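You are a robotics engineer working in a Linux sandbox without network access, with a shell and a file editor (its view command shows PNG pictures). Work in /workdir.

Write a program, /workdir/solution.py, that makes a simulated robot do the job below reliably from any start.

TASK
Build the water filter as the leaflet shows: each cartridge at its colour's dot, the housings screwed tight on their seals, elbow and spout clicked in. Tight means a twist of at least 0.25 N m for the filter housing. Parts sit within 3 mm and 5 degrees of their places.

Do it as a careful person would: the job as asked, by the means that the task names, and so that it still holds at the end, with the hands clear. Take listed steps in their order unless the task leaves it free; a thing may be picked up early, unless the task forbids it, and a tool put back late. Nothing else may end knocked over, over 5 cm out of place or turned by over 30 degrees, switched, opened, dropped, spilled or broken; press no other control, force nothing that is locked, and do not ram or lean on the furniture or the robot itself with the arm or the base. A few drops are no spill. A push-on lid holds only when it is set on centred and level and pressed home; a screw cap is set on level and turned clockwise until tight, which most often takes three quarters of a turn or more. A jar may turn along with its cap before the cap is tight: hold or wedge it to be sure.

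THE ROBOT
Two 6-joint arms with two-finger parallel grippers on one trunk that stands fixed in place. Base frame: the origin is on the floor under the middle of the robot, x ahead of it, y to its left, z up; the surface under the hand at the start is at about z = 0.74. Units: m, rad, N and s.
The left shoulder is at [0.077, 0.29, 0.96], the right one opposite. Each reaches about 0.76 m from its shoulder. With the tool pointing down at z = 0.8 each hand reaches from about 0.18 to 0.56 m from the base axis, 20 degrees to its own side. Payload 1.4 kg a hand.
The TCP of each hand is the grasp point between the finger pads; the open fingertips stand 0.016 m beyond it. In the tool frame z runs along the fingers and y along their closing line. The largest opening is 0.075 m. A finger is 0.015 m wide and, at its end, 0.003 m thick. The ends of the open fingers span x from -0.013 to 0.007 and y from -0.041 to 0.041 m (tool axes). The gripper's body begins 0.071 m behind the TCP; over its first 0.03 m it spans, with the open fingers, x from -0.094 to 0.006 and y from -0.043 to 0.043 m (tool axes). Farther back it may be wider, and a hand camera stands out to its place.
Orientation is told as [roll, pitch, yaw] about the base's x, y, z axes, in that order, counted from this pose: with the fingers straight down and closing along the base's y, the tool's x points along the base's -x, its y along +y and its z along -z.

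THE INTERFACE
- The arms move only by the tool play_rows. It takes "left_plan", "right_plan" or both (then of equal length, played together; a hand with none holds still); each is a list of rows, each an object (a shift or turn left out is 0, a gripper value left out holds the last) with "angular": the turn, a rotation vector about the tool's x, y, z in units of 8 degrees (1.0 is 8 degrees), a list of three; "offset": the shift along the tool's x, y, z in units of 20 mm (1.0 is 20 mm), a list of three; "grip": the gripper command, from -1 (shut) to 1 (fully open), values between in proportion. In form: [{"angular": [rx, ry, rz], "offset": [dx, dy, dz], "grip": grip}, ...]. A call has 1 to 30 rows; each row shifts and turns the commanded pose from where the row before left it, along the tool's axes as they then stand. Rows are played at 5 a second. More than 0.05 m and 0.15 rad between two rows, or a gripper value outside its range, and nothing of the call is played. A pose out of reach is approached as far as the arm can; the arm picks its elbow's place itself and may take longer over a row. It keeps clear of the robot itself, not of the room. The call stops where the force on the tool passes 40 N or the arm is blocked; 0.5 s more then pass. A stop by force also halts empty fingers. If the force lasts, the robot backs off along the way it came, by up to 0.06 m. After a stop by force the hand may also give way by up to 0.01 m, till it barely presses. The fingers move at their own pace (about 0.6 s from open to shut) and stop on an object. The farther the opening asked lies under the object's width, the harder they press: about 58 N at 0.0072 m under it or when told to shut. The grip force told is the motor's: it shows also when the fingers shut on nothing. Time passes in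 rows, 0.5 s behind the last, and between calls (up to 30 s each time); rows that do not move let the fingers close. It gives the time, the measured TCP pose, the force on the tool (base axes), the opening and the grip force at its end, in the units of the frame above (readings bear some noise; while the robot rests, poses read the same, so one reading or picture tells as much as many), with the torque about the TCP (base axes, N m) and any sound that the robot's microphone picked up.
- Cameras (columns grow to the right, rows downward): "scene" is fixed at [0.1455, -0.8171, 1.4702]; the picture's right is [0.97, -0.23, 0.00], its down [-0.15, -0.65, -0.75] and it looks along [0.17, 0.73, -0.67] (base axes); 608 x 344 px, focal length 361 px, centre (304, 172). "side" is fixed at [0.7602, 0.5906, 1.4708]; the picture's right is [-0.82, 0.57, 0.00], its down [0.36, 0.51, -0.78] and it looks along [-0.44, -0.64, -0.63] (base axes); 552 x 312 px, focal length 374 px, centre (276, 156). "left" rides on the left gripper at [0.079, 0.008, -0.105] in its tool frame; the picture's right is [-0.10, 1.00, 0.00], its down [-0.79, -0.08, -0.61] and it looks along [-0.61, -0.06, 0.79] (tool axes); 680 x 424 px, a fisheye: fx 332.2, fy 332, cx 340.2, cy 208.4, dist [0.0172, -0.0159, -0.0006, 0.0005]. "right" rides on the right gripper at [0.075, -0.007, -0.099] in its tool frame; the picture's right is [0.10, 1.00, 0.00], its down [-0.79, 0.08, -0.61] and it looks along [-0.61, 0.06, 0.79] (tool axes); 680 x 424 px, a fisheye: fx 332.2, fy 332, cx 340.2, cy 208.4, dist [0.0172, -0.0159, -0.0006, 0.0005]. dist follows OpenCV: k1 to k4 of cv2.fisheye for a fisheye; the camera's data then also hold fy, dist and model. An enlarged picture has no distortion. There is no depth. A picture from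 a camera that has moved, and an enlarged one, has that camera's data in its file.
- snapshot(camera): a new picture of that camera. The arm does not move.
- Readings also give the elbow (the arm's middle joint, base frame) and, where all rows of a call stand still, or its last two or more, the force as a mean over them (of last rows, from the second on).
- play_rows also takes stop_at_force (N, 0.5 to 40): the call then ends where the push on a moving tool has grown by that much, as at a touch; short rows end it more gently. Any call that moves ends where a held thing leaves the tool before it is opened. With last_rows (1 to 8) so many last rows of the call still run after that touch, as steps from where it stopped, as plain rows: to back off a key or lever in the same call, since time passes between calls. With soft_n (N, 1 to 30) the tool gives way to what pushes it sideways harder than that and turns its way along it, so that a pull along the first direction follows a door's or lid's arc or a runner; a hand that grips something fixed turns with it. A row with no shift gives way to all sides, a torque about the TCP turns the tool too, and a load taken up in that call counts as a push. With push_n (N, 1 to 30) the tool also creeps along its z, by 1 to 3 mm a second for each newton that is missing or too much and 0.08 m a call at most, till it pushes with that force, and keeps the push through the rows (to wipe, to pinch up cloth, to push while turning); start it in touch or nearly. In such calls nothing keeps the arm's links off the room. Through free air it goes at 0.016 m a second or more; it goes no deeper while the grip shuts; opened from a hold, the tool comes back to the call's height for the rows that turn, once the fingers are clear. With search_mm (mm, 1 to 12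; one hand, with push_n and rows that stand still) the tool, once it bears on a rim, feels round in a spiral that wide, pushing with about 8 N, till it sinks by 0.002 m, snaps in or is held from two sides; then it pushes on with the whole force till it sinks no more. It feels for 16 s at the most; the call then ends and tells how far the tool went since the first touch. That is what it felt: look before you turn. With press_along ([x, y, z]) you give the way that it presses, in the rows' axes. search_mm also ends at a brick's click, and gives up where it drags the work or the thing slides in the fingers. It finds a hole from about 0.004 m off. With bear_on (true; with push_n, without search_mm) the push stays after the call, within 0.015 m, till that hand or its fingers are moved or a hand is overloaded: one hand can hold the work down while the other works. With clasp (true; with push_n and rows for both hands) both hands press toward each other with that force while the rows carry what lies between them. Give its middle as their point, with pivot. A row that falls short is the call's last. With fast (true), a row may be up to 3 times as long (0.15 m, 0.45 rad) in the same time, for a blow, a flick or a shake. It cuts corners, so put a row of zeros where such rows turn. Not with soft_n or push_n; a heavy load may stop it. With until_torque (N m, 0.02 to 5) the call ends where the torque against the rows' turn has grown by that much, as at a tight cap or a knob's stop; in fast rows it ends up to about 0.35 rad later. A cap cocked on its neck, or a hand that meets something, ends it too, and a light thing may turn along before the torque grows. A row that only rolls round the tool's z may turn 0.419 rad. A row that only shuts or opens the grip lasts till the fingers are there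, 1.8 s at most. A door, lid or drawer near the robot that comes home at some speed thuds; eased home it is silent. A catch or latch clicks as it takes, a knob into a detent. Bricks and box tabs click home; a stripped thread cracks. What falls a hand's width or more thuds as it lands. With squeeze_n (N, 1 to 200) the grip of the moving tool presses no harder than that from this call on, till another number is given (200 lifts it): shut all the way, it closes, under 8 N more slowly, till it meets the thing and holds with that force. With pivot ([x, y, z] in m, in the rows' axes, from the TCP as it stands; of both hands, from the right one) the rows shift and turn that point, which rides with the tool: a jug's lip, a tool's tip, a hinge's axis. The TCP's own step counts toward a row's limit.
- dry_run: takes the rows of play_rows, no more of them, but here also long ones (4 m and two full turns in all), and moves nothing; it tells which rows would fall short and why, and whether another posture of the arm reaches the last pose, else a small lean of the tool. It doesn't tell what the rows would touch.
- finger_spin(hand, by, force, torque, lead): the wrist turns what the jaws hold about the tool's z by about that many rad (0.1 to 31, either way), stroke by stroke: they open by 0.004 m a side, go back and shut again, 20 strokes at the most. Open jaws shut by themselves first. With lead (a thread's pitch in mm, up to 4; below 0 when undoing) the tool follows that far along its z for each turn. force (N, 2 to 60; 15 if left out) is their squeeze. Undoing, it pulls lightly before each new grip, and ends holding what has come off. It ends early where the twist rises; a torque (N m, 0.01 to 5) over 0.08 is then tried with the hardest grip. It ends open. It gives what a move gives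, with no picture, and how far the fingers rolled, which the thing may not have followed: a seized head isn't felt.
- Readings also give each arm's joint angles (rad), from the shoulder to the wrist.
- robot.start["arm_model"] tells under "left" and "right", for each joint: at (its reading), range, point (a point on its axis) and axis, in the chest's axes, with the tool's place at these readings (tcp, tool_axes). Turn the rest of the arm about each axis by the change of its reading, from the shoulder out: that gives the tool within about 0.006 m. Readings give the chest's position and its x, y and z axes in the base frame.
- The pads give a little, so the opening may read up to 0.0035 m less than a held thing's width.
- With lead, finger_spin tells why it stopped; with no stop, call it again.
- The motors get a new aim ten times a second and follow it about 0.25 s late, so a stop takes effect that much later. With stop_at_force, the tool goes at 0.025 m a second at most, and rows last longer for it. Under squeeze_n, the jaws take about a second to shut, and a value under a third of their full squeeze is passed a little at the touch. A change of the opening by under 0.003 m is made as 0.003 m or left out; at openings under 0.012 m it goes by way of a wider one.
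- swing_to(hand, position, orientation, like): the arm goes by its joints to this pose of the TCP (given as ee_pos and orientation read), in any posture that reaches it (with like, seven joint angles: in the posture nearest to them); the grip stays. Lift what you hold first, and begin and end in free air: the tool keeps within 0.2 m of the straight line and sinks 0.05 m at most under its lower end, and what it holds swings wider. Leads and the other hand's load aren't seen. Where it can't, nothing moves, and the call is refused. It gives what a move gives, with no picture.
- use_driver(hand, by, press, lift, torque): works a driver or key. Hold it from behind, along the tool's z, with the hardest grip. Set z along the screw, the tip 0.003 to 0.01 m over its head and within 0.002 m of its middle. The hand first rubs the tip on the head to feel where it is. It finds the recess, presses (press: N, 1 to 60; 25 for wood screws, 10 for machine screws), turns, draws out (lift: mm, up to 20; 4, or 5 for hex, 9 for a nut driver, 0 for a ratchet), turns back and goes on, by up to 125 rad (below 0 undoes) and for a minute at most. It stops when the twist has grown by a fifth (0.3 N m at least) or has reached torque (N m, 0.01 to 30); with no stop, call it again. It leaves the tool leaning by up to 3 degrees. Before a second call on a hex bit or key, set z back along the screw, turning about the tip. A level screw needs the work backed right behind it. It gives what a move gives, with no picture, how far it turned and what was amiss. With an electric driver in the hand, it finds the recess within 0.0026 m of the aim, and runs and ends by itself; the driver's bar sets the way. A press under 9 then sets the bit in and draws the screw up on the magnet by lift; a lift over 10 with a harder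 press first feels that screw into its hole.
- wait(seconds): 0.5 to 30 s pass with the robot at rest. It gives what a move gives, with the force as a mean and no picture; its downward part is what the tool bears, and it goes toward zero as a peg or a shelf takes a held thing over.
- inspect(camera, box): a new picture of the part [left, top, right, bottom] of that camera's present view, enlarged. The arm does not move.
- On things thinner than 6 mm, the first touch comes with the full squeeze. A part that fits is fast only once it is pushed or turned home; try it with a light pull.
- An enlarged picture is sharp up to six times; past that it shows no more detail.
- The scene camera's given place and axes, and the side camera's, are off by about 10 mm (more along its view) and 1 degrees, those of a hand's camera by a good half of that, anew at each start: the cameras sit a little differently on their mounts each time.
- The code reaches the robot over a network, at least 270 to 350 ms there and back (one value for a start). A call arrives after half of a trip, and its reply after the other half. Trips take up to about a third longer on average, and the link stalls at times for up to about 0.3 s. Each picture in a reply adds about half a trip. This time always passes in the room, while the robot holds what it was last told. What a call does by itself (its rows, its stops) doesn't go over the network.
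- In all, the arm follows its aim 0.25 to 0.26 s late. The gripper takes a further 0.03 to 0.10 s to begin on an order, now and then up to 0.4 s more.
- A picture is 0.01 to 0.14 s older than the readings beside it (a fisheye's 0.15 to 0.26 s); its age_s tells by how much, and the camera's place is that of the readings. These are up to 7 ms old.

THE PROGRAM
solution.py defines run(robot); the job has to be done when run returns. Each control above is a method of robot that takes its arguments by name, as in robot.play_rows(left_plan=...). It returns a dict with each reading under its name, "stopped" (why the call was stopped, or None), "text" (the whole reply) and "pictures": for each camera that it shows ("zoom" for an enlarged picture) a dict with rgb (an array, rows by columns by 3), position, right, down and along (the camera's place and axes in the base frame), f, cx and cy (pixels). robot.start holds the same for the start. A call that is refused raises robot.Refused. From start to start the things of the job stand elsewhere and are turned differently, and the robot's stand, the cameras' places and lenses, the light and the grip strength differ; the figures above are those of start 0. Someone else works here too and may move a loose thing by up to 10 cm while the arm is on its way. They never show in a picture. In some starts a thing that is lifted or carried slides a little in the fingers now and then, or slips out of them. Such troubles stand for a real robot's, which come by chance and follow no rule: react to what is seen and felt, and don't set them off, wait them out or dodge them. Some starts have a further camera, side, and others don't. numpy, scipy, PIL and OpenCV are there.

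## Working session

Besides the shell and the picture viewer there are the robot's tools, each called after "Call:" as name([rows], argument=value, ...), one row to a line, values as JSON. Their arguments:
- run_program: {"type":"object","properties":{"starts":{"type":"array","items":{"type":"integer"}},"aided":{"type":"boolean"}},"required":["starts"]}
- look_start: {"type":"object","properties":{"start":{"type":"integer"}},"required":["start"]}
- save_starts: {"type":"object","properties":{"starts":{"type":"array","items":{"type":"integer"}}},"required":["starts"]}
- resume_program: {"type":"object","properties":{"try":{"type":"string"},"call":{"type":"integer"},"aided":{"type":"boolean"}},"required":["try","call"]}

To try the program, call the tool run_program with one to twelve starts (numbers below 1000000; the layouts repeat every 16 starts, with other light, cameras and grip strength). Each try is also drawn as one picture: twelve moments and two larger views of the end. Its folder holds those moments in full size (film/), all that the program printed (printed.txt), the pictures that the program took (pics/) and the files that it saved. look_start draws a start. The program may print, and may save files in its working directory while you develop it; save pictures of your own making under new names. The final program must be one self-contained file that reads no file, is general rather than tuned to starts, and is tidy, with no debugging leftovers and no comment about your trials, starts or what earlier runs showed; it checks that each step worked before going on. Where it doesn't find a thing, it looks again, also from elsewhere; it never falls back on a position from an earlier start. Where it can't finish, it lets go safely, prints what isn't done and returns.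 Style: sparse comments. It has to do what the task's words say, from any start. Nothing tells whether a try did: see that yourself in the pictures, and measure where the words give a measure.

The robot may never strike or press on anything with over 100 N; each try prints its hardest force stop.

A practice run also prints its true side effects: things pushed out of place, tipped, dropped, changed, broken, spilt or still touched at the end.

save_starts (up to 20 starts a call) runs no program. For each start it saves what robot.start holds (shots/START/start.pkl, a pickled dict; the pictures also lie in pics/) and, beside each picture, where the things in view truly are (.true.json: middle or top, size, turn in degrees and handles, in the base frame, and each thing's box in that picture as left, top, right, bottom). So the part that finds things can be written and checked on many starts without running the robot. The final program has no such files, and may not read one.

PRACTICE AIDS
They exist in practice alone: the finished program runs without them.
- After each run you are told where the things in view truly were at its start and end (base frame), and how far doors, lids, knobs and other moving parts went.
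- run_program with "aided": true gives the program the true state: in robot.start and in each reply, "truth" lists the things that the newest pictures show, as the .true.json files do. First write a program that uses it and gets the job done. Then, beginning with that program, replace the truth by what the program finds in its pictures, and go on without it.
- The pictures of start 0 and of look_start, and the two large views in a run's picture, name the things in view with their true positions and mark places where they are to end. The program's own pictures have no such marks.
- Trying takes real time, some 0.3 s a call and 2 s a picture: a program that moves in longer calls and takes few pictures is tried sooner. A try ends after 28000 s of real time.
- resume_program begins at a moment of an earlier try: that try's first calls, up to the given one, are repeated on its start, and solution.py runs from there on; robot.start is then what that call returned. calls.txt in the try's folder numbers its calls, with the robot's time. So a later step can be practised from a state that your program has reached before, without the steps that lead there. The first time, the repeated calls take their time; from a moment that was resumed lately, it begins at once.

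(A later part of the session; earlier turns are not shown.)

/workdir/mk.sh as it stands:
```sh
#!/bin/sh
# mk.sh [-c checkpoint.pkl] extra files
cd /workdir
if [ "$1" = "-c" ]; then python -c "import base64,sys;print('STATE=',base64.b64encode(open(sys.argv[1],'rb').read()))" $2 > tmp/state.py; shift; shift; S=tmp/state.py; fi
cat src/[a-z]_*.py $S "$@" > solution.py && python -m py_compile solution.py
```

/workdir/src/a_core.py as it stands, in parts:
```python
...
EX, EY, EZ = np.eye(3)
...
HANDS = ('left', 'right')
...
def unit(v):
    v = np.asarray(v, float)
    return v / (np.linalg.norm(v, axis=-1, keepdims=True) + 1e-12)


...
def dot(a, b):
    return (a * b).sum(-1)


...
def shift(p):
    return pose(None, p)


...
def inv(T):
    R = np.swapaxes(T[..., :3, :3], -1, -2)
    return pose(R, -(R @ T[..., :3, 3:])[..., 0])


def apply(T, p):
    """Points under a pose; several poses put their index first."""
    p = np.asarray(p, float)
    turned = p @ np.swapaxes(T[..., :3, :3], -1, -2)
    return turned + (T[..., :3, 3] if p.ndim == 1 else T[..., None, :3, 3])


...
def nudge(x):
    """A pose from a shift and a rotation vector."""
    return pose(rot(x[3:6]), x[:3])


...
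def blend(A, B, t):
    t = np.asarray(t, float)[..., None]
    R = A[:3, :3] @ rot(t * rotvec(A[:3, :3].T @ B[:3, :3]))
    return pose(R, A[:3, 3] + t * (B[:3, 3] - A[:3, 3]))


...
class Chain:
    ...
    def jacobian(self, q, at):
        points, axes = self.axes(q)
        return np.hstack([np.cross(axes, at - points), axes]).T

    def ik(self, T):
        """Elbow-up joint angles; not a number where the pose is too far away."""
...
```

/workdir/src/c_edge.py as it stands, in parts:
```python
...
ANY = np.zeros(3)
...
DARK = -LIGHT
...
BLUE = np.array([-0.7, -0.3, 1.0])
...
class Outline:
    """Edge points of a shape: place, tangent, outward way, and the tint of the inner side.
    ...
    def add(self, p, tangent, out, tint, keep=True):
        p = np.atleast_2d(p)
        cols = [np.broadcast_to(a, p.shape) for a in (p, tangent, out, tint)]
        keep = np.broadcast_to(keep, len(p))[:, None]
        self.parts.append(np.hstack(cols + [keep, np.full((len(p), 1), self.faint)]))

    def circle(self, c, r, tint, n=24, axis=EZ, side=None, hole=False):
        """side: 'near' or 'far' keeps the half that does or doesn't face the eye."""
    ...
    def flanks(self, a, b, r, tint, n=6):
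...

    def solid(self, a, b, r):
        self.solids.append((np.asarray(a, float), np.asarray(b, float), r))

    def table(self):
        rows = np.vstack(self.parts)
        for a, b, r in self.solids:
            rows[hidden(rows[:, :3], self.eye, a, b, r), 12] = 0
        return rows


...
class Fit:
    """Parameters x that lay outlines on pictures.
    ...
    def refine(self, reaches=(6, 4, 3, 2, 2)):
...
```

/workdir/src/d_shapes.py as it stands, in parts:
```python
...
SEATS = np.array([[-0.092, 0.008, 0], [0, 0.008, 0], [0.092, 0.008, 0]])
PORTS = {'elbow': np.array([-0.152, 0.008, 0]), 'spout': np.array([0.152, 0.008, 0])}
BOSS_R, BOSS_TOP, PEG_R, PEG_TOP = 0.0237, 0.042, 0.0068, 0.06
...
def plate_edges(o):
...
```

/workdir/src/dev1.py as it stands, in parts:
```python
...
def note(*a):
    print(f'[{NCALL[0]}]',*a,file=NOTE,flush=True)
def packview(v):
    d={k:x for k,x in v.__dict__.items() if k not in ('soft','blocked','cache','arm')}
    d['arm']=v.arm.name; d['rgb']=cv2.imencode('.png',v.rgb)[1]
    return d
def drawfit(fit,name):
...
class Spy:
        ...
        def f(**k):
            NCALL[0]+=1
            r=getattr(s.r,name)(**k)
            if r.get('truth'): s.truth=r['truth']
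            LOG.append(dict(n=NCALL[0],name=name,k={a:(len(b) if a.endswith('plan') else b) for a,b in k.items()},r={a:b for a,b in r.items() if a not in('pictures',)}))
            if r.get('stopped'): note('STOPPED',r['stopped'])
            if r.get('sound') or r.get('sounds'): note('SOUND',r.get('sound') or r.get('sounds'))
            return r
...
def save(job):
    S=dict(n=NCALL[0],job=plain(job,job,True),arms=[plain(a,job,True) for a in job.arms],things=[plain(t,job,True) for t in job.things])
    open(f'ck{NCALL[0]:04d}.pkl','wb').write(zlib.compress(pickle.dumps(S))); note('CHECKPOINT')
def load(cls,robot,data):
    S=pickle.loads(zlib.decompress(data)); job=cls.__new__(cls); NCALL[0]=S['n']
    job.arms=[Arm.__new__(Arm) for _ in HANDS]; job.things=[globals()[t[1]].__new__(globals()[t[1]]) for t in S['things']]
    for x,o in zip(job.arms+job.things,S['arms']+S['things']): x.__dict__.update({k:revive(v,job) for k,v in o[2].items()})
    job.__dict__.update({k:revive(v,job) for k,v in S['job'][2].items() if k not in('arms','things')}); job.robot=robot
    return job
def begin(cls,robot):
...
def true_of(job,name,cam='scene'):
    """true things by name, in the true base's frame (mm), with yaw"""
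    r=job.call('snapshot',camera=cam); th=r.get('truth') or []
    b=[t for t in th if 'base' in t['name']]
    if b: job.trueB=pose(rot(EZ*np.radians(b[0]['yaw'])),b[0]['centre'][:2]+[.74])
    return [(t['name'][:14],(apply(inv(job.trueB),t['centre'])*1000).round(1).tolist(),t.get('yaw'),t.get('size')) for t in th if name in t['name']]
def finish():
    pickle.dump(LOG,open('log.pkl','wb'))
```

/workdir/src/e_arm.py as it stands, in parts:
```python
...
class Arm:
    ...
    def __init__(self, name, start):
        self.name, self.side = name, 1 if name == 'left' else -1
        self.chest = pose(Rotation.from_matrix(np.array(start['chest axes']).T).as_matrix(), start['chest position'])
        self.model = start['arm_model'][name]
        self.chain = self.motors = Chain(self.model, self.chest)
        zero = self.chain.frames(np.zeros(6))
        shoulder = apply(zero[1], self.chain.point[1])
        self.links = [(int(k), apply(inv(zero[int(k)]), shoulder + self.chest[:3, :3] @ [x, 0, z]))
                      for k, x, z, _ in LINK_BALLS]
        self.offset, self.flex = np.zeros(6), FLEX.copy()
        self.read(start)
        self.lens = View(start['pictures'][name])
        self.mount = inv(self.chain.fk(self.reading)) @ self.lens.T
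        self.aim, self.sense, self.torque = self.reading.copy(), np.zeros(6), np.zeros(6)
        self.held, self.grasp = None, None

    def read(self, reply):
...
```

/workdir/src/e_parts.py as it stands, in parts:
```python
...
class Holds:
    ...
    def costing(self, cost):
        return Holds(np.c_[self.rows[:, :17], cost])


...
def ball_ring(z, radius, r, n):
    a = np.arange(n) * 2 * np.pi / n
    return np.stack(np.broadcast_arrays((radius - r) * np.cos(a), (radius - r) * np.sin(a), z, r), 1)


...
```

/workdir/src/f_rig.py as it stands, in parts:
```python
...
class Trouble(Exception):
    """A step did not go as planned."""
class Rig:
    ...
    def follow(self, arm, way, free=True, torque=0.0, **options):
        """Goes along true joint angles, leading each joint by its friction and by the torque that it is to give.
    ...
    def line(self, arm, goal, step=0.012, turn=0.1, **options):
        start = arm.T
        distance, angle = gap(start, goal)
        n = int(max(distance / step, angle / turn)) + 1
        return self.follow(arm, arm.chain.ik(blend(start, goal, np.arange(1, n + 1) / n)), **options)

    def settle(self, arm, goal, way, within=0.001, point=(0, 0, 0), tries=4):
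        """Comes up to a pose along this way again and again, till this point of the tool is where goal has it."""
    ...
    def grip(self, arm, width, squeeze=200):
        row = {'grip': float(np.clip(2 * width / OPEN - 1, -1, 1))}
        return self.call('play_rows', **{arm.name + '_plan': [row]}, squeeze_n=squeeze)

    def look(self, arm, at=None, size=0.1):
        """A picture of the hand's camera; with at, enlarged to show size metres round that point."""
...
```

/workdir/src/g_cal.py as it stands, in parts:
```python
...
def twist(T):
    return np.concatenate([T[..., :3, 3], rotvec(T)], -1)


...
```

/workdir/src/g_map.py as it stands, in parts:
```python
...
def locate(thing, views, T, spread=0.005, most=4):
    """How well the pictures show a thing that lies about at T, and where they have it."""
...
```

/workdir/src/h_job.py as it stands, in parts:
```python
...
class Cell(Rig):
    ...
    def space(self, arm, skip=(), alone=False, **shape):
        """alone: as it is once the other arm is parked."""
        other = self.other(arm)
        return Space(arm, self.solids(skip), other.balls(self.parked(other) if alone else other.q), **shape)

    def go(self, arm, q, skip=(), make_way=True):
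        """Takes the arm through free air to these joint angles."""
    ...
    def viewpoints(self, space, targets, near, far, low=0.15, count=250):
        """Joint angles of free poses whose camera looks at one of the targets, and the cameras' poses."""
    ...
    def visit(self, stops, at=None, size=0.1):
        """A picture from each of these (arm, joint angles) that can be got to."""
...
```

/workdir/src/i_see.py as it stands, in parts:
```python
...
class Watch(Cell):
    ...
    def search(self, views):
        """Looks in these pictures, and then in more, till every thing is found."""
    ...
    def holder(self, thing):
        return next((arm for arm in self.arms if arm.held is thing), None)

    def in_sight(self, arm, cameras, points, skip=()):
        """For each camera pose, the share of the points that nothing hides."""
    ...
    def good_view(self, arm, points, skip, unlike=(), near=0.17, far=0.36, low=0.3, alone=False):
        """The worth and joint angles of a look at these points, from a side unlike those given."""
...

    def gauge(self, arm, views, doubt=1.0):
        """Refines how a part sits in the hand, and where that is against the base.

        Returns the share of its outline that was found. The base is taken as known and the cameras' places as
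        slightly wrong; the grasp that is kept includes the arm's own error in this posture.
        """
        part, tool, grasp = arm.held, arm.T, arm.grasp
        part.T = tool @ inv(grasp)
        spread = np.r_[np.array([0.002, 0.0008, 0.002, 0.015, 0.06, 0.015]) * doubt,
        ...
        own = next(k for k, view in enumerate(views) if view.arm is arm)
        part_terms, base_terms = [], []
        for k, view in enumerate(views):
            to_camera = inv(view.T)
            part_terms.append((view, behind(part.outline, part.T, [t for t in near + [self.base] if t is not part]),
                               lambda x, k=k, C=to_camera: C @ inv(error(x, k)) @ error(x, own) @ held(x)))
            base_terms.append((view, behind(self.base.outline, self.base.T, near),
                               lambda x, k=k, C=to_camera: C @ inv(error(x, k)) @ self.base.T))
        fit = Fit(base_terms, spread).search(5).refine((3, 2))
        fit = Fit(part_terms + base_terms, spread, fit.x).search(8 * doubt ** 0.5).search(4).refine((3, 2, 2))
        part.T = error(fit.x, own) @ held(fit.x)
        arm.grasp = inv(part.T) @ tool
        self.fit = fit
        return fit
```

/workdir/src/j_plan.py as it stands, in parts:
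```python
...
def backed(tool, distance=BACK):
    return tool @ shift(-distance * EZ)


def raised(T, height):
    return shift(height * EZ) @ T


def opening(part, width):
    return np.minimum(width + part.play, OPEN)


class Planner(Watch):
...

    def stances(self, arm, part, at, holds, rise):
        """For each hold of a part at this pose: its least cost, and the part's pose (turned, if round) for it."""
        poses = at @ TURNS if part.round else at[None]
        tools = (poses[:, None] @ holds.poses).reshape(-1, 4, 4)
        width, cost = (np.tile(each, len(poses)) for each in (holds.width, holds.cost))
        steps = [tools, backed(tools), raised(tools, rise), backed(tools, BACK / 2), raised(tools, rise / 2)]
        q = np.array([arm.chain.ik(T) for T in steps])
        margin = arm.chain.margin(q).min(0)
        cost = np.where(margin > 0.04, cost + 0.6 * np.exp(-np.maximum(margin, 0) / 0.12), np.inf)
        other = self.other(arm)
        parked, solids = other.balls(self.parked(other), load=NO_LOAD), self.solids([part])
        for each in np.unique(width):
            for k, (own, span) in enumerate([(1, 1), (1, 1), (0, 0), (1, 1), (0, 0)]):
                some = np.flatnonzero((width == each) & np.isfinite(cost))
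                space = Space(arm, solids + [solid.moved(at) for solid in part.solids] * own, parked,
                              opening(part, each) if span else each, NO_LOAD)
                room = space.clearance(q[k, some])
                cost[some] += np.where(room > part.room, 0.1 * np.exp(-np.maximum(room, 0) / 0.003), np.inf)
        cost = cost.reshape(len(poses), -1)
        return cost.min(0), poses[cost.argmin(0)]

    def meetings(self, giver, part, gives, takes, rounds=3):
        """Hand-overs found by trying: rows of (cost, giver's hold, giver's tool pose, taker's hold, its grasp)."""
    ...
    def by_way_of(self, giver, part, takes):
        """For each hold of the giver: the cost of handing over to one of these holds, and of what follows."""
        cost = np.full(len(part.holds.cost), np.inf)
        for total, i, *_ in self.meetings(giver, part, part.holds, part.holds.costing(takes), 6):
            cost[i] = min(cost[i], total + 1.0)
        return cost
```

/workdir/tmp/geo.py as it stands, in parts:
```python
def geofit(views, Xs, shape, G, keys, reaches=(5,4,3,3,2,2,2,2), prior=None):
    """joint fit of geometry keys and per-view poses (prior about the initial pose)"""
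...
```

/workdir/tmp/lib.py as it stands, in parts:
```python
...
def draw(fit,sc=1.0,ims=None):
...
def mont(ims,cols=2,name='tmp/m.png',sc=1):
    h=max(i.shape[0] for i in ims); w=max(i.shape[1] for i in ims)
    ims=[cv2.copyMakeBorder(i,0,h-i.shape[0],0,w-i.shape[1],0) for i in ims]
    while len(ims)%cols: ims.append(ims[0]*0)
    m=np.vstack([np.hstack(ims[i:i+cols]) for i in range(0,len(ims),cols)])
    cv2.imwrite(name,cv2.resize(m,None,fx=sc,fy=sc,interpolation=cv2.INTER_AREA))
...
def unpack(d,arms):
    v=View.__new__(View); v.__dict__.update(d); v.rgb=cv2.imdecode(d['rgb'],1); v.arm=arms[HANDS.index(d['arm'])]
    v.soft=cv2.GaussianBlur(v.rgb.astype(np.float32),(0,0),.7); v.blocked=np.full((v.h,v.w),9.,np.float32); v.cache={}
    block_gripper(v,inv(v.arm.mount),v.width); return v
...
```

```bash
cd /workdir
cat > src/k_hands.py <<'E'


# ---------------------------------------------------------------- taking, passing and setting down

class Lost(Trouble):
    """A thing is not where it was taken to be."""


def single(grasp, width):
    return Holds(np.r_[grasp.ravel(), width, 0])


class Hands(Planner):
    """Moves the parts."""

    def bring(self, part, seat):
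        """Takes a part and passes it on till it is held so that it can go to its seat; gives the hand and the seat."""
        ends = {arm: self.stances(arm, part, seat, part.holds, part.rise)[0] for arm in self.arms}
        if not self.holder(part):
            self.pick(part, *self.best_pick(part, ends))
        for _ in range(4):
            arm = self.holder(part)
            hold = single(arm.grasp, arm.span)
            cost, turned_seat = self.stances(arm, part, seat, hold, part.rise, slack=0.002)
            if np.isfinite(cost[0]):
                return arm, turned_seat[0]
            self.hand_over(arm, part, *self.best_meeting(arm, part, hold, ends))
        raise Trouble(f'no good hold of the {part.name} was reached')

    def pick(self, part, arm, grasp, width):
        self.grip(arm, opening(part, width))
        self.go(arm, arm.chain.ik(backed(part.T @ grasp)))
        view = self.look(arm, apply(part.T, part.middle), part.reach + 0.02)
        share, T = locate(part, [view], part.T, 0.003)
        note('pick', part.name, arm.name, round(share, 2), (apply(T, part.middle) - apply(part.T, part.middle)) * 1e3)
        if share < part.sure - 0.15:
            raise Lost(part)
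        part.T = T
        self.seize(arm, part, grasp, width)
        self.line(arm, raised(arm.T, 0.03))
        self.check_hold(arm)

    def seize(self, arm, part, grasp, width):
        tool = part.T @ grasp
        way = tool[:3, 2]
        self.line(arm, backed(tool, 0.028))
        self.settle(arm, backed(tool, 0.028), way, 0.0015, tries=2)
        self.line(arm, tool, 0.007)
        self.settle(arm, tool, way, tries=3)
        off = twist(inv(tool) @ arm.T)
        self.grip(arm, 0, part.squeeze)
        note('seize', off * 1e3, arm.width, width)
        if not -0.005 < arm.width - width < 0.003:
            self.let_go(arm, opening(part, width))
            raise Lost(part)
        arm.held, arm.span, arm.grasp = part, width, grasp @ nudge(off * [1, 0, 1, 0, 1, 0])

    def check_hold(self, arm):
        part = arm.held
        if arm.width < 0.5 * arm.span:
            arm.held = None
            raise Lost(part)
        fit = self.gauge(arm, [self.look(arm, *self.held_view(arm))], against_base=False)
        note('held', round(fit.share, 2), fit.count, fit.x[:6] * 1e3)
        drawfit(fit, 'held')

    def held_view(self, arm):
        part = arm.held
        return apply(arm.T @ inv(arm.grasp), part.middle), part.reach + 0.02

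    def let_go(self, arm, width):
        tool = arm.T
        self.grip(arm, width)
        arm.held = None
        self.line(arm, backed(tool), 0.01)

    def hand_over(self, giver, part, tool, grasp, width):
        taker = self.other(giver)
        self.go(giver, giver.chain.ik(tool))
        self.check_hold(giver)
        self.grip(taker, opening(part, width))
        self.go(taker, taker.chain.ik(backed(part.T @ grasp)), make_way=False)
        view = self.look(taker, apply(part.T, part.middle), part.reach + 0.02)
        middle = shift(apply(part.T, part.middle))
        before, after = inv(view.T) @ middle, inv(middle) @ part.T
        fit = Fit([(view, part.outline, lambda x: before @ nudge(x) @ after)], [0.0015] * 3 + [0.015] * 3)
        fit.search(10).search(5).refine((3, 2, 2))
        note('meet', round(fit.share, 2), fit.count, fit.x * 1e3)
        drawfit(fit, 'meet')
        if fit.share > 0.4:
            part.T = middle @ nudge(fit.x) @ after
        self.seize(taker, part, grasp, width)
        self.let_go(giver, opening(part, giver.span))
        self.check_hold(taker)

    def line_up(self, arm, seat, heights):
        """Brings the held part over its seat, and looks at both from two sides at each of these heights."""
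        part, other = arm.held, self.other(arm)
        self.go(arm, arm.chain.ik(raised(seat @ arm.grasp, part.rise)))
        for height in heights:
            self.line(arm, raised(seat @ arm.grasp, height))
            at = raised(seat, height)[:3, 3]
            views = [self.look(arm, at, 0.07)]
            points = at + np.vstack([ball_ring(z, 0.012, 0, 4)[:, :3] for z in (0, 0.02)])
            worth, q = self.good_view(other, points, [part], [views[0].T[:3, 3] - at])
            if worth > 0.1:
                self.go(other, q, make_way=False)
                views.append(self.look(other, at, 0.07))
            fit = self.gauge(arm, views)
            note('gauge', round(worth, 2), round(fit.share, 2), fit.count, fit.x * 1e3)
            drawfit(fit, 'gauge')
            self.settle(arm, raised(seat @ arm.grasp, height), -EZ, 0.0007, inv(arm.grasp)[:3, 3])

    def bear(self, arm, tool, point, force, twisting=0.0, rows=2):
        """Goes to this pose of the tool, pushing a point of it down and turning it clockwise as hard as given."""
        q = arm.chain.ik(blend(arm.T, tool, np.arange(1, rows + 1) / rows))
        J = arm.chain.jacobian(q[-1], apply(tool, point))
        torque = np.linspace(arm.torque, -J[2] * force - J[5] * twisting, rows + 1)[1:]
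        return self.follow(arm, q, False, torque)

    def sink(self, arm, seat, most=4.0, step=0.004):
        """Lowers the held part onto its seat, pushing where it is held up; gives the height that is left."""
        end, force = inv(arm.grasp)[:3, 3], 0.0
        height = lambda: apply(arm.T, end)[2] - seat[2, 3]
        for _ in range(60):
            before = height()
            self.bear(arm, raised(seat @ arm.grasp, before - step), end, force)
            note('sink', force, (apply(arm.T, end) - seat[:3, 3]) * 1e3, arm.force)
            if before - height() > 0.001:
                force = 0.0
            elif force >= most:
                break
            else:
                force = min(force + 2, most)
        return height()
E
python - <<'E'
p='src/j_plan.py'; s=open(p).read()
s=s.replace("def stances(self, arm, part, at, holds, rise):","def stances(self, arm, part, at, holds, rise, slack=0.0):")
s=s.replace("np.where(margin > 0.04,","np.where(margin > 0.05 - 12 * slack,").replace("np.where(room > part.room,","np.where(room > part.room - slack,")
s+='''
    def best_pick(self, part, ends):
        """The hand, grasp and width with which to take a part; ends: the cost of each hold at its seat."""
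        picks = {arm: self.stances(arm, part, part.T, part.holds, 0.03) for arm in self.arms}
        options = [(cost, arm, k) for arm in self.arms for k, cost in enumerate(picks[arm][0] + ends[arm])]
        for passes in (1, 2):
            if min(option[0] for option in options) < 0.8 + 1.2 * passes:
                break
            for arm in self.arms:
                if np.isfinite(picks[arm][0].min()):
                    onward = ends[self.other(arm)] if passes == 1 else self.by_way_of(self.other(arm), part, ends[arm])
                    found = self.meetings(arm, part, part.holds.costing(picks[arm][0]), part.holds.costing(onward))
                    options += [(cost + 1.0, arm, k) for cost, k, *_ in found[:1]]
        cost, arm, k = min(options, key=lambda option: option[0])
        if not np.isfinite(cost):
            raise Trouble(f'no way was found to take the {part.name}')
        return arm, inv(part.T) @ picks[arm][1][k] @ part.holds.poses[k], part.holds.width[k]

    def best_meeting(self, giver, part, hold, ends):
        """The giver's tool pose, and the taker's grasp and width, for the next hand-over."""
        taker = self.other(giver)
        found = self.meetings(giver, part, hold, part.holds.costing(ends[taker]), 5)
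        found = found or self.meetings(giver, part, hold, part.holds.costing(self.by_way_of(taker, part, ends[giver])), 5)
        if not found:
            raise Trouble(f'no way was found to pass the {part.name} to the other hand')
        _, _, tool, k, grasp = found[0]
        return tool, grasp, part.holds.width[k]
'''
open(p,'w').write(s)
p='src/i_see.py'; s=open(p).read()
s=s.replace("def gauge(self, arm, views, doubt=1.0):","def gauge(self, arm, views, doubt=1.0, against_base=True):")
s=s.replace("        fit = Fit(base_terms, spread).search(5)","        base_terms *= against_base\n        fit = Fit(base_terms, spread).search(5)").replace("        self.fit = fit\n","")
open(p,'w').write(s)
p='src/e_arm.py'; s=open(p).read()
s=s.replace("self.held, self.grasp = None, None","self.held, self.grasp, self.span = None, None, 0.0")
open(p,'w').write(s)
E
cat > exp4.py <<'E'
def run(robot):
    c=begin(Hands,robot)
    for a in c.arms: a.torque=np.zeros(6)
    try:
        part=[k for k in c.cartridges if k.shade=='black'][0]; seat=c.base.T@shift(SEATS[1]+EZ*BOSS_TOP)
        arm,seat=c.bring(part,seat); note(arm.grasp); note(true_of(c,'black'))
        c.line_up(arm,seat,[0.023,0.023]); note(true_of(c,'black'),(apply(inv(c.base.T)@arm.T@inv(arm.grasp),EZ*.049)*1e3))
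        h=c.sink(arm,seat); c.bear(arm,arm.T,[0,0,0],0); part.T=seat; part.placed=True
        c.let_go(arm,opening(part,arm.span)); note(true_of(c,'black'))
        save(c)
    except Exception: note(traceback.format_exc()); print('EXC')
    finish()
E
sh mk.sh -c runs/011_start20/ck0053.pkl src/dev1.py exp4.py
```

```text
(no output)
```

Call:
resume_program(try="runs/011_start20", call=53, aided=true)

```text
start 20: the program ran to its end; ended at 178 s after 38 calls; force stops 0; side effects: none; picture: runs/015_start20/film.png
truly, at the start (base frame, m): water filter base middle [0.491, 0.054, 0.77], turned -89.0 degrees; red seal middle [0.36, 0.074, 0.751], turned -90.0 degrees; white filter cartridge middle [0.456, -0.34, 0.789], turned 118.0 degrees; red seal middle [0.36, -0.016, 0.751], turned -90.0 degrees; black filter cartridge middle [0.372, -0.185, 0.789], turned -150.0 degrees; red seal middle [0.36, -0.106, 0.751], turned -90.0 degrees; green filter cartridge middle [0.357, -0.326, 0.789], turned 12.0 degrees; filter housing middle [0.356, 0.335, 0.769], turned 27.0 degrees; filter housing middle [0.505, 0.492, 0.769], turned 94.0 degrees; filter housing middle [0.508, 0.314, 0.769], turned 20.0 degrees; swan-neck spout middle [0.558, -0.195, 0.747], turned -94.0 degrees; blue inlet elbow middle [0.569, -0.308, 0.748], turned -119.0 degrees; wooden rest middle [0.36, -0.016, 0.744], turned -90.0 degrees; leaflet middle [0.718, 0.142, 0.873], turned -91.0 degrees
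truly, at the end (base frame, m): water filter base middle [0.491, 0.054, 0.77], turned -89.0 degrees; red seal middle [0.36, 0.074, 0.751], turned -90.0 degrees; white filter cartridge middle [0.456, -0.34, 0.789], turned 118.0 degrees; red seal middle [0.36, -0.016, 0.751], turned -90.0 degrees; black filter cartridge middle [0.5, 0.054, 0.835], turned -69.0 degrees; red seal middle [0.36, -0.106, 0.751], turned -90.0 degrees; green filter cartridge middle [0.357, -0.326, 0.789], turned 12.0 degrees; filter housing middle [0.356, 0.335, 0.769], turned 27.0 degrees; filter housing middle [0.505, 0.492, 0.769], turned 94.0 degrees; filter housing middle [0.508, 0.314, 0.769], turned 20.0 degrees; swan-neck spout middle [0.558, -0.195, 0.747], turned -94.0 degrees; blue inlet elbow middle [0.569, -0.308, 0.748], turned -119.0 degrees; wooden rest middle [0.36, -0.016, 0.744], turned -90.0 degrees; leaflet middle [0.718, 0.142, 0.873], turned -91.0 degrees
```

```bash
cd /workdir && cat runs/015_start20/note.txt; ls runs/015_start20
```

```text
[57] pick black cartridge left 0.86 [ 3.2607 -1.023   0.    ]
[60] seize [-0.702   0.4291 -0.4379 -0.2056 -2.9479  1.9439] 0.0372 0.0378
[62] held 0.93 44 [ 1.2815  0.1601  0.4045  3.6372  4.8256 -6.4404]
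[62] [[-0.0793  0.9848  0.1546 -0.0002]
 [ 0.4869  0.1736 -0.856   0.0002]
 [-0.8699  0.0074 -0.4932  0.0793]
 [ 0.      0.      0.      1.    ]]
[63] [('black filter c', [232.8, -126.1, 67.0], -150.0, [0.037, 0.037, 0.098])]
[69] gauge 0.7 0.69 203 [-0.3345 -0.4632 -0.1059 -0.9987  2.9724  1.8535 -0.7055 -2.0548  0.3462 -0.8628 -1.749   0.7865  2.1616  0.166  -0.0706 -1.3153 -1.512  -5.1702]
[76] gauge 0.75 0.64 213 [ 0.1882  1.3682  0.963  -5.5548 -0.6738 10.173  -0.0399 -1.4683  0.4285 -1.398  -0.9531  0.6328  0.0039  1.408  -0.9609 -0.4231 -1.6142  0.6606]
[79] [('black filter c', [-2.9, 8.1, 115.0], -69.0, [0.037, 0.037, 0.098])] [ -0.4007   7.7713 112.7494]
[80] sink 0.0 [-1.0926  0.2113 18.5992] [ 0.  -0.5  1.7]
[81] sink 0.0 [-0.8724  0.0618 15.221 ] [-0.9 -0.7  1.3]
[82] sink 0.0 [ 0.1146  0.6077 10.8118] [ 0.9 -1.1  3.5]
[83] sink 0.0 [-0.506  -0.2321  7.1059] [ 0.7 -1.2  1.5]
[84] sink 0.0 [-0.1746  0.1003  3.6301] [ 2.3 -0.7  0. ]
[85] sink 0.0 [ 0.5513 -0.4665  2.6428] [0.1 0.  2.5]
[86] sink 2.0 [ 0.5376 -1.564   2.0256] [-2.6  2.6  5. ]
[87] sink 4.0 [ 1.3363 -0.022   1.5298] [0.  0.5 6.6]
[91] [('black filter c', [0.2, 9.0, 95.0], -69.0, [0.037, 0.037, 0.098])]
[91] CHECKPOINT
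calls.txt
ck0091.pkl
f062_held.jpg
f069_gauge.jpg
f076_gauge.jpg
film
film.png
log.pkl
note.txt
pics
printed.txt
solution.py
```

View /workdir/runs/015_start20/f076_gauge.jpg

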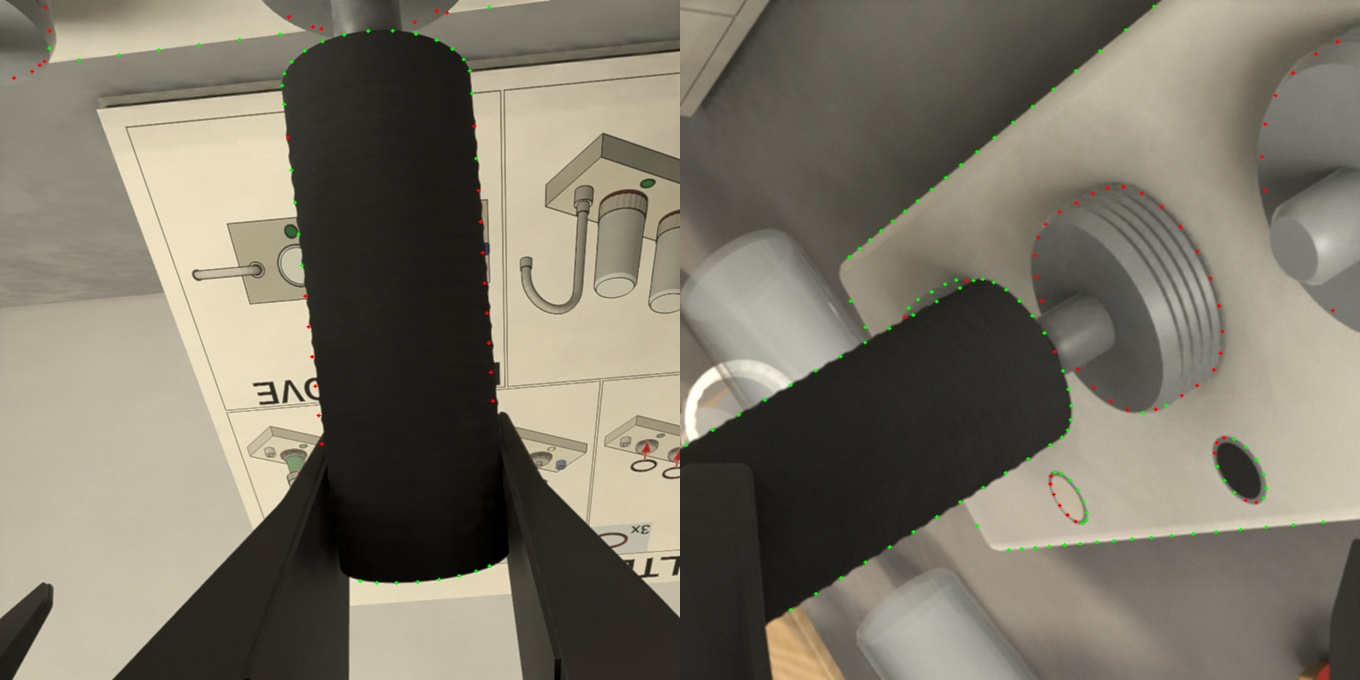

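View /workdir/runs/015_start20/film.png

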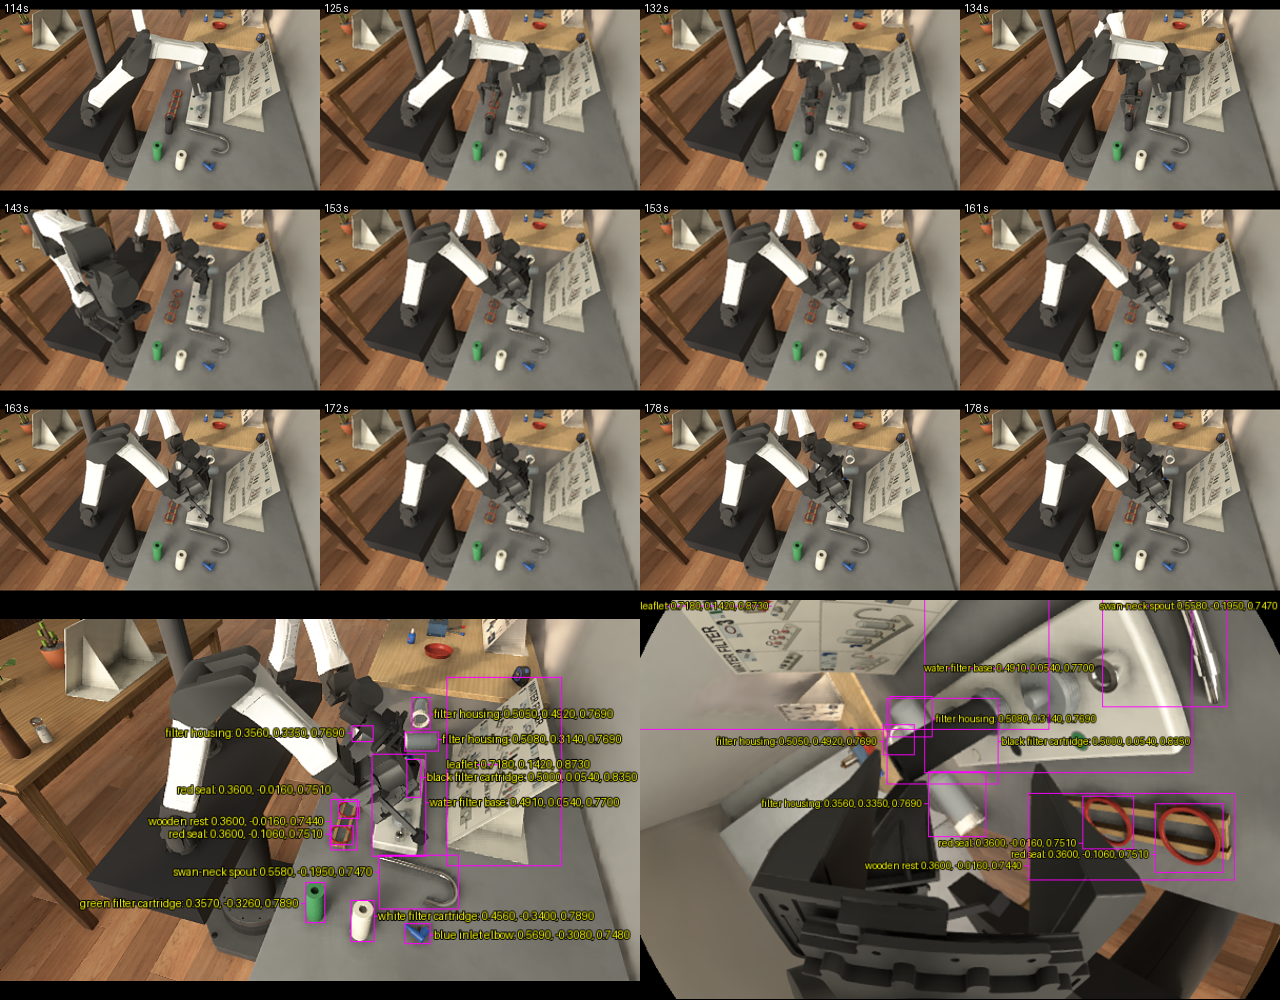

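```bash
cd /workdir && cat tmp/geo.py; cat > exp3.py <<'E'
def run(robot):
    c=begin(Hands,robot); Z=[]
    for a in c.arms: a.torque=np.zeros(6)
    try:
        for name,p,size in (('boss',SEATS[1]+EZ*.04,.045),('elbow',PORTS['elbow']+EZ*.035,.035),('spout',PORTS['spout']+EZ*.035,.035)):
            p=apply(c.base.T,p); arm=c.left if p[1]>0.1 else c.right
            q,C=c.viewpoints(c.space(arm,alone=True),p,.16,.24,low=.2)
            ok=c.in_sight(arm,C,p+ball_ring(.02,.02,0,6)[:,:3])>.9; q,C=q[ok],C[ok]
            d=unit(C[:,:3,3]-p); ch=[int(d[:,2].argmax()),int(d[:,2].argmin())]
            for _ in range(4): ch.append(int((d@d[ch].T).max(1).argmin()))
            for v in c.visit([(arm,q[k]) for k in ch],p,size): v.tag=name; Z.append(v)
        pickle.dump(dict(views=[packview(v) for v in Z],B=c.base.T,mount={a.name:a.mount for a in c.arms}),open('zoom.pkl','wb'))
    except Exception: note(traceback.format_exc()); print('EXC')
    finish()
E
sh mk.sh -c runs/011_start20/ck0053.pkl src/dev1.py exp3.py
```

```text
def geofit(views, Xs, shape, G, keys, reaches=(5,4,3,3,2,2,2,2), prior=None):
    """joint fit of geometry keys and per-view poses (prior about the initial pose)"""
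    G=dict(G); X0=list(Xs); xs=[np.zeros(6) for _ in Xs]; P=np.diag(np.array([.003]*3+[.03]*3)**-2.0)
    for reach in reaches:
        K=len(keys); S=np.zeros((K,K)); g=np.zeros(K); store=[]; tot=[]
        for v,Xa,x in zip(views,X0,xs):
            X=Xa@nudge(x)
            eye=inv(X)[:3,3]; rows=shape(eye,G); uv,n,ok=place_outline(v,X,rows); far=reach*v.zoom**.5
            d,st=best_edges(*edge_peaks(v,uv[ok],n[ok],rows[ok],far),0,far)
            n=n[ok]; uv=uv[ok]; r=-d
            w=st/(1+(r/max(.4*reach,.7))**2)**2
            Jp=np.stack([((v.pixel(apply(Xa@nudge(x+e),rows[ok,:3]))-uv)*n).sum(1)/1e-5 for e in np.eye(6)*1e-5],1)
            Jg=np.stack([((v.pixel(apply(X,shape(eye,{**G,k:G[k]+1e-5})[ok,:3]))-uv)*n).sum(1)/1e-5 for k in keys],1)
            A=Jp.T@(Jp*w[:,None])+P; Bm=Jp.T@(Jg*w[:,None]); a=Jp.T@(w*r)+P@x
            Ai=np.linalg.inv(A)
            S+=Jg.T@(Jg*w[:,None])-Bm.T@Ai@Bm; g+=Jg.T@(w*r)-Bm.T@Ai@a
            store.append((Ai,Bm,a)); tot.append(np.mean((abs(r)<1.2)&(st>.25)))
        dg=-np.linalg.solve(S+np.eye(K)/.001**2,g)
        for k,x in zip(keys,dg): G[k]+=x
        xs=[x-Ai@(a+Bm@dg) for x,(Ai,Bm,a) in zip(xs,store)]
    print(round(np.mean(tot),3),{k:round(float(G[k])*1000,2) for k in G})
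    return G,[X@nudge(x) for X,x in zip(X0,xs)]
```

Call:
resume_program(try="runs/011_start20", call=53)

```text
start 20: the program ran to its end; ended at 202 s after 40 calls; force stops 0; side effects: none; picture: runs/016_start20/film.png
truly, at the start (base frame, m): water filter base middle [0.491, 0.054, 0.77], turned -89.0 degrees; red seal middle [0.36, 0.074, 0.751], turned -90.0 degrees; white filter cartridge middle [0.456, -0.34, 0.789], turned 118.0 degrees; red seal middle [0.36, -0.016, 0.751], turned -90.0 degrees; black filter cartridge middle [0.372, -0.185, 0.789], turned -150.0 degrees; red seal middle [0.36, -0.106, 0.751], turned -90.0 degrees; green filter cartridge middle [0.357, -0.326, 0.789], turned 12.0 degrees; filter housing middle [0.356, 0.335, 0.769], turned 27.0 degrees; filter housing middle [0.505, 0.492, 0.769], turned 94.0 degrees; filter housing middle [0.508, 0.314, 0.769], turned 20.0 degrees; swan-neck spout middle [0.558, -0.195, 0.747], turned -94.0 degrees; blue inlet elbow middle [0.569, -0.308, 0.748], turned -119.0 degrees; wooden rest middle [0.36, -0.016, 0.744], turned -90.0 degrees; leaflet middle [0.718, 0.142, 0.873], turned -91.0 degrees
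truly, at the end (base frame, m): water filter base middle [0.491, 0.054, 0.77], turned -89.0 degrees; red seal middle [0.36, 0.074, 0.751], turned -90.0 degrees; white filter cartridge middle [0.456, -0.34, 0.789], turned 118.0 degrees; red seal middle [0.36, -0.016, 0.751], turned -90.0 degrees; black filter cartridge middle [0.372, -0.185, 0.789], turned -150.0 degrees; red seal middle [0.36, -0.106, 0.751], turned -90.0 degrees; green filter cartridge middle [0.357, -0.326, 0.789], turned 12.0 degrees; filter housing middle [0.356, 0.335, 0.769], turned 27.0 degrees; filter housing middle [0.505, 0.492, 0.769], turned 94.0 degrees; filter housing middle [0.508, 0.314, 0.769], turned 20.0 degrees; swan-neck spout middle [0.558, -0.195, 0.747], turned -94.0 degrees; blue inlet elbow middle [0.569, -0.308, 0.748], turned -119.0 degrees; wooden rest middle [0.36, -0.016, 0.744], turned -90.0 degrees; leaflet middle [0.718, 0.142, 0.873], turned -91.0 degrees
```

```bash
cd /workdir && cat runs/016_start20/note.txt; cat >> tmp/lib.py <<'E'
def zooms(f):
    D=pickle.load(open(f,'rb')); A=[type('A',(),dict(mount=D['mount'][h],name=h)) for h in HANDS]
    return [unpack(d,A) for d in D['views']],D
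E
python - <<'E'
exec(open('/workdir/tmp/lib.py').read())
V,D=zooms('runs/016_start20/zoom.pkl'); print(len(V),[round(unit(v.T[:3,3]-D['B'][:3,3])[2],2) for v in V])
mont([v.rgb[90:590,90:590,::-1] for v in V],6,sc=.55)
E
```

```text
18 [np.float64(0.87), np.float64(0.77), np.float64(0.36), np.float64(0.47), np.float64(0.79), np.float64(1.0), np.float64(0.3), np.float64(0.6), np.float64(0.87), np.float64(0.99), np.float64(0.62), np.float64(0.3), np.float64(0.6), np.float64(0.27), np.float64(0.89), np.float64(0.34), np.float64(0.71), np.float64(0.37)]
```

View /workdir/tmp/m.png

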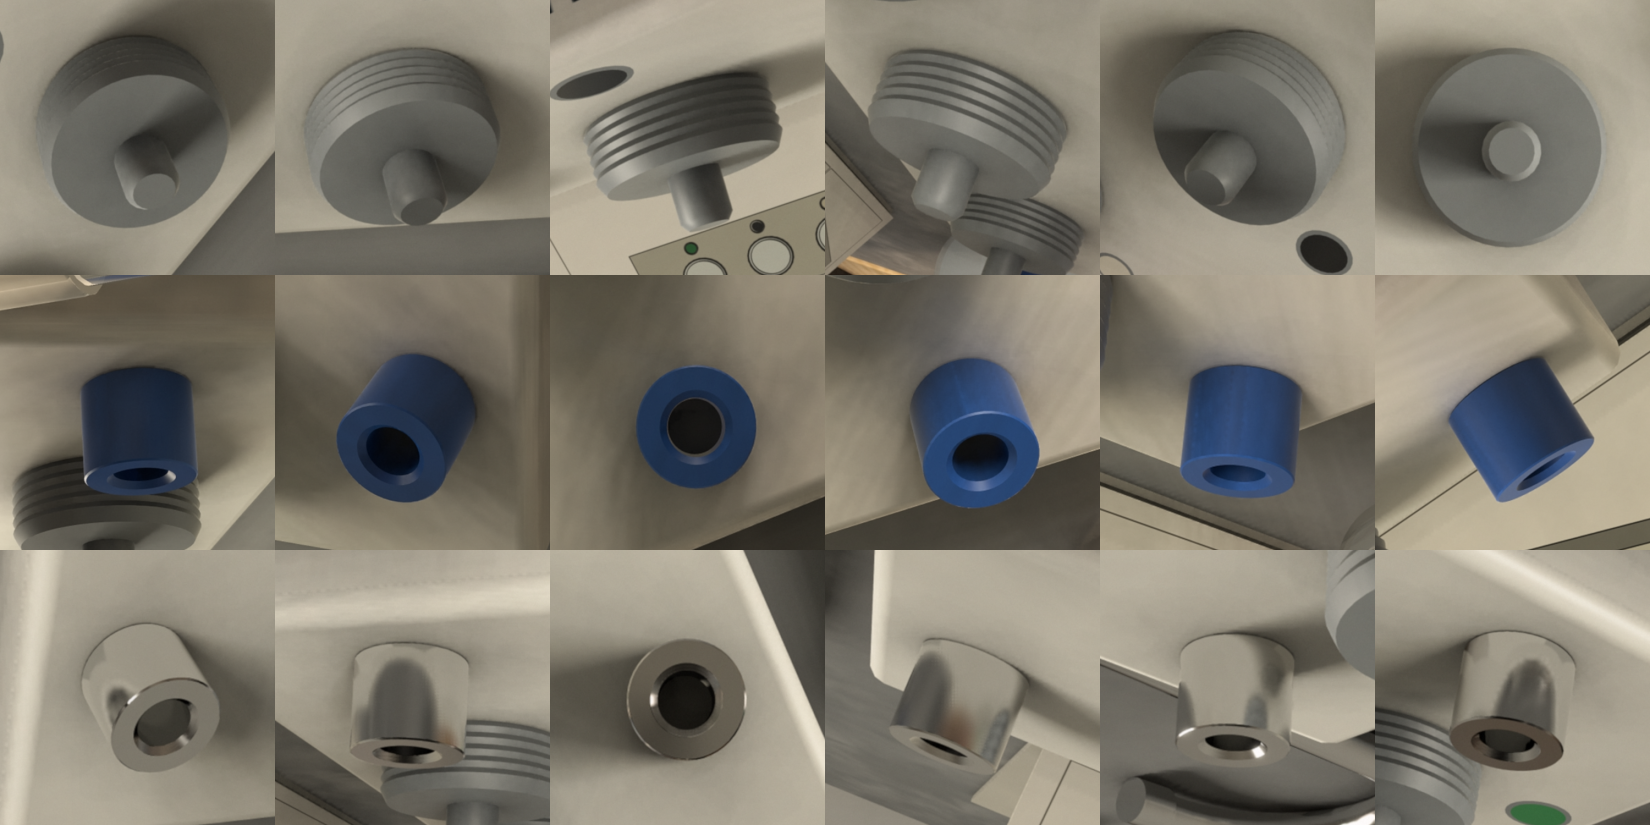

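```bash
cd /workdir && python - <<'E'
p='src/c_edge.py'; s=open(p).read()
s=s.replace('''    def solid(self, a, b, r):
        self.solids''','''    def lathe(self, foot, profile, tint, n, creases=()):
        """A convex upright body from its rings (radius, height), upward; creases: rings that show before its faces."""
        rings = np.vstack([profile, [0, profile[-1][1]]])
        faces = np.vstack([[0, -1], np.diff(rings, axis=0)[:, ::-1] * [1, -1]])
        for k, (r, z) in enumerate(profile):
            p, out, _ = self.circle(foot + EZ * z, r, tint, n)
            below, above = (unit(a * out + b * EZ) for a, b in faces[k:k + 2])
            sees_below, sees_above = dot(below, self.eye - p) > 0, dot(above, self.eye - p) > 0
            self.parts[-1][:, 6:9], self.parts[-1][:, 12] = unit(below + above), sees_below != sees_above
            if k in creases:
                self.add(p, np.cross(EZ, out), out, ANY, sees_below & sees_above)

    def solid(self, a, b, r):
        self.solids''')
open(p,'w').write(s)
E
cat > tmp/g8.py <<'E'
exec(open('/workdir/tmp/lib.py').read()); exec(open('/workdir/tmp/geo.py').read())
V,D=zooms('runs/016_start20/zoom.pkl')
G=dict(br=.0237,bz=.042,tr=.0222,tz=.046,pr=.0068,pz=.057,qr=.005,qz=.06,r=.0108,z=.046,hr=.0065,ir=.0052,iz=.0447,sx=.092,sy=.008,px=.152,dr=.0085,dy=-.038,fr=.0234,top=.028)
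def shape(eye,G):
    o=Outline(eye); plate_edges(o); T=G['top']
    for k in(-1,0,1):
        c=np.array([k*G['sx'],G['sy'],0])
        o.circle([c[0],G['dy'],T],G['dr'],DARK,30)
        o.lathe(c,[(G['fr'],T),(G['br'],G['bz']),(G['tr'],G['tz'])],ANY,80,[2]); o.flanks(c+EZ*T,c+EZ*G['bz'],G['br'],ANY,8)
        o.lathe(c,[(G['pr'],G['tz']),(G['pr'],G['pz']),(G['qr'],G['qz'])],ANY,30,[2]); o.flanks(c+EZ*G['tz'],c+EZ*G['pz'],G['pr'],ANY,6)
        o.solid(c+EZ*T,c+EZ*.045,.021); o.solid(c+EZ*T,c+EZ*.058,.0055)
    for k,t in((-1,BLUE),(1,ANY)):
        c=np.array([k*G['px'],G['sy'],0])
        o.lathe(c,[(G['r'],T),(G['r'],G['z'])],t,50); o.flanks(c+EZ*T,c+EZ*G['z'],G['r'],t,10); o.solid(c+EZ*T,c+EZ*.044,.01)
        o.circle(c+EZ*G['z'],G['hr'],ANY,30)
        o.circle(c+EZ*G['iz'],G['ir'],DARK,30,side=None if unit(eye-c)[2]>.75 else 'far')
    return o.table()
Xs=[]
for v in V:
    X=inv(v.T)@D['B']; f=Fit([(v,lambda e:shape(e,G),lambda x:nudge(x)@X)],[.002]*3+[.008]*3).search(6).search(3).refine((3,2)); Xs.append(nudge(f.x)@X)
keys=[k for k in G if k not in('qz',)]
G2,Xs=geofit(V,Xs,shape,G,keys)
ims=[draw(Fit([(v,lambda e:shape(e,G2),lambda x,X=X:X)],[1]))[0][90:590,90:590] for v,X in zip(V,Xs)]
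mont([ims[k] for k in(0,2,3,5,7,8,12,15)],4,sc=.8)
E
python tmp/g8.py
```

```text
0.637 {'br': 24.0, 'bz': 41.65, 'tr': 22.23, 'tz': 46.04, 'pr': 6.77, 'pz': 56.65, 'qr': 5.12, 'qz': 60.0, 'r': 10.92, 'z': 46.03, 'hr': 6.65, 'ir': 5.32, 'iz': 44.73, 'sx': 91.88, 'sy': 7.89, 'px': 151.96, 'dr': 8.84, 'dy': -38.06, 'fr': 23.55, 'top': 28.21}
```

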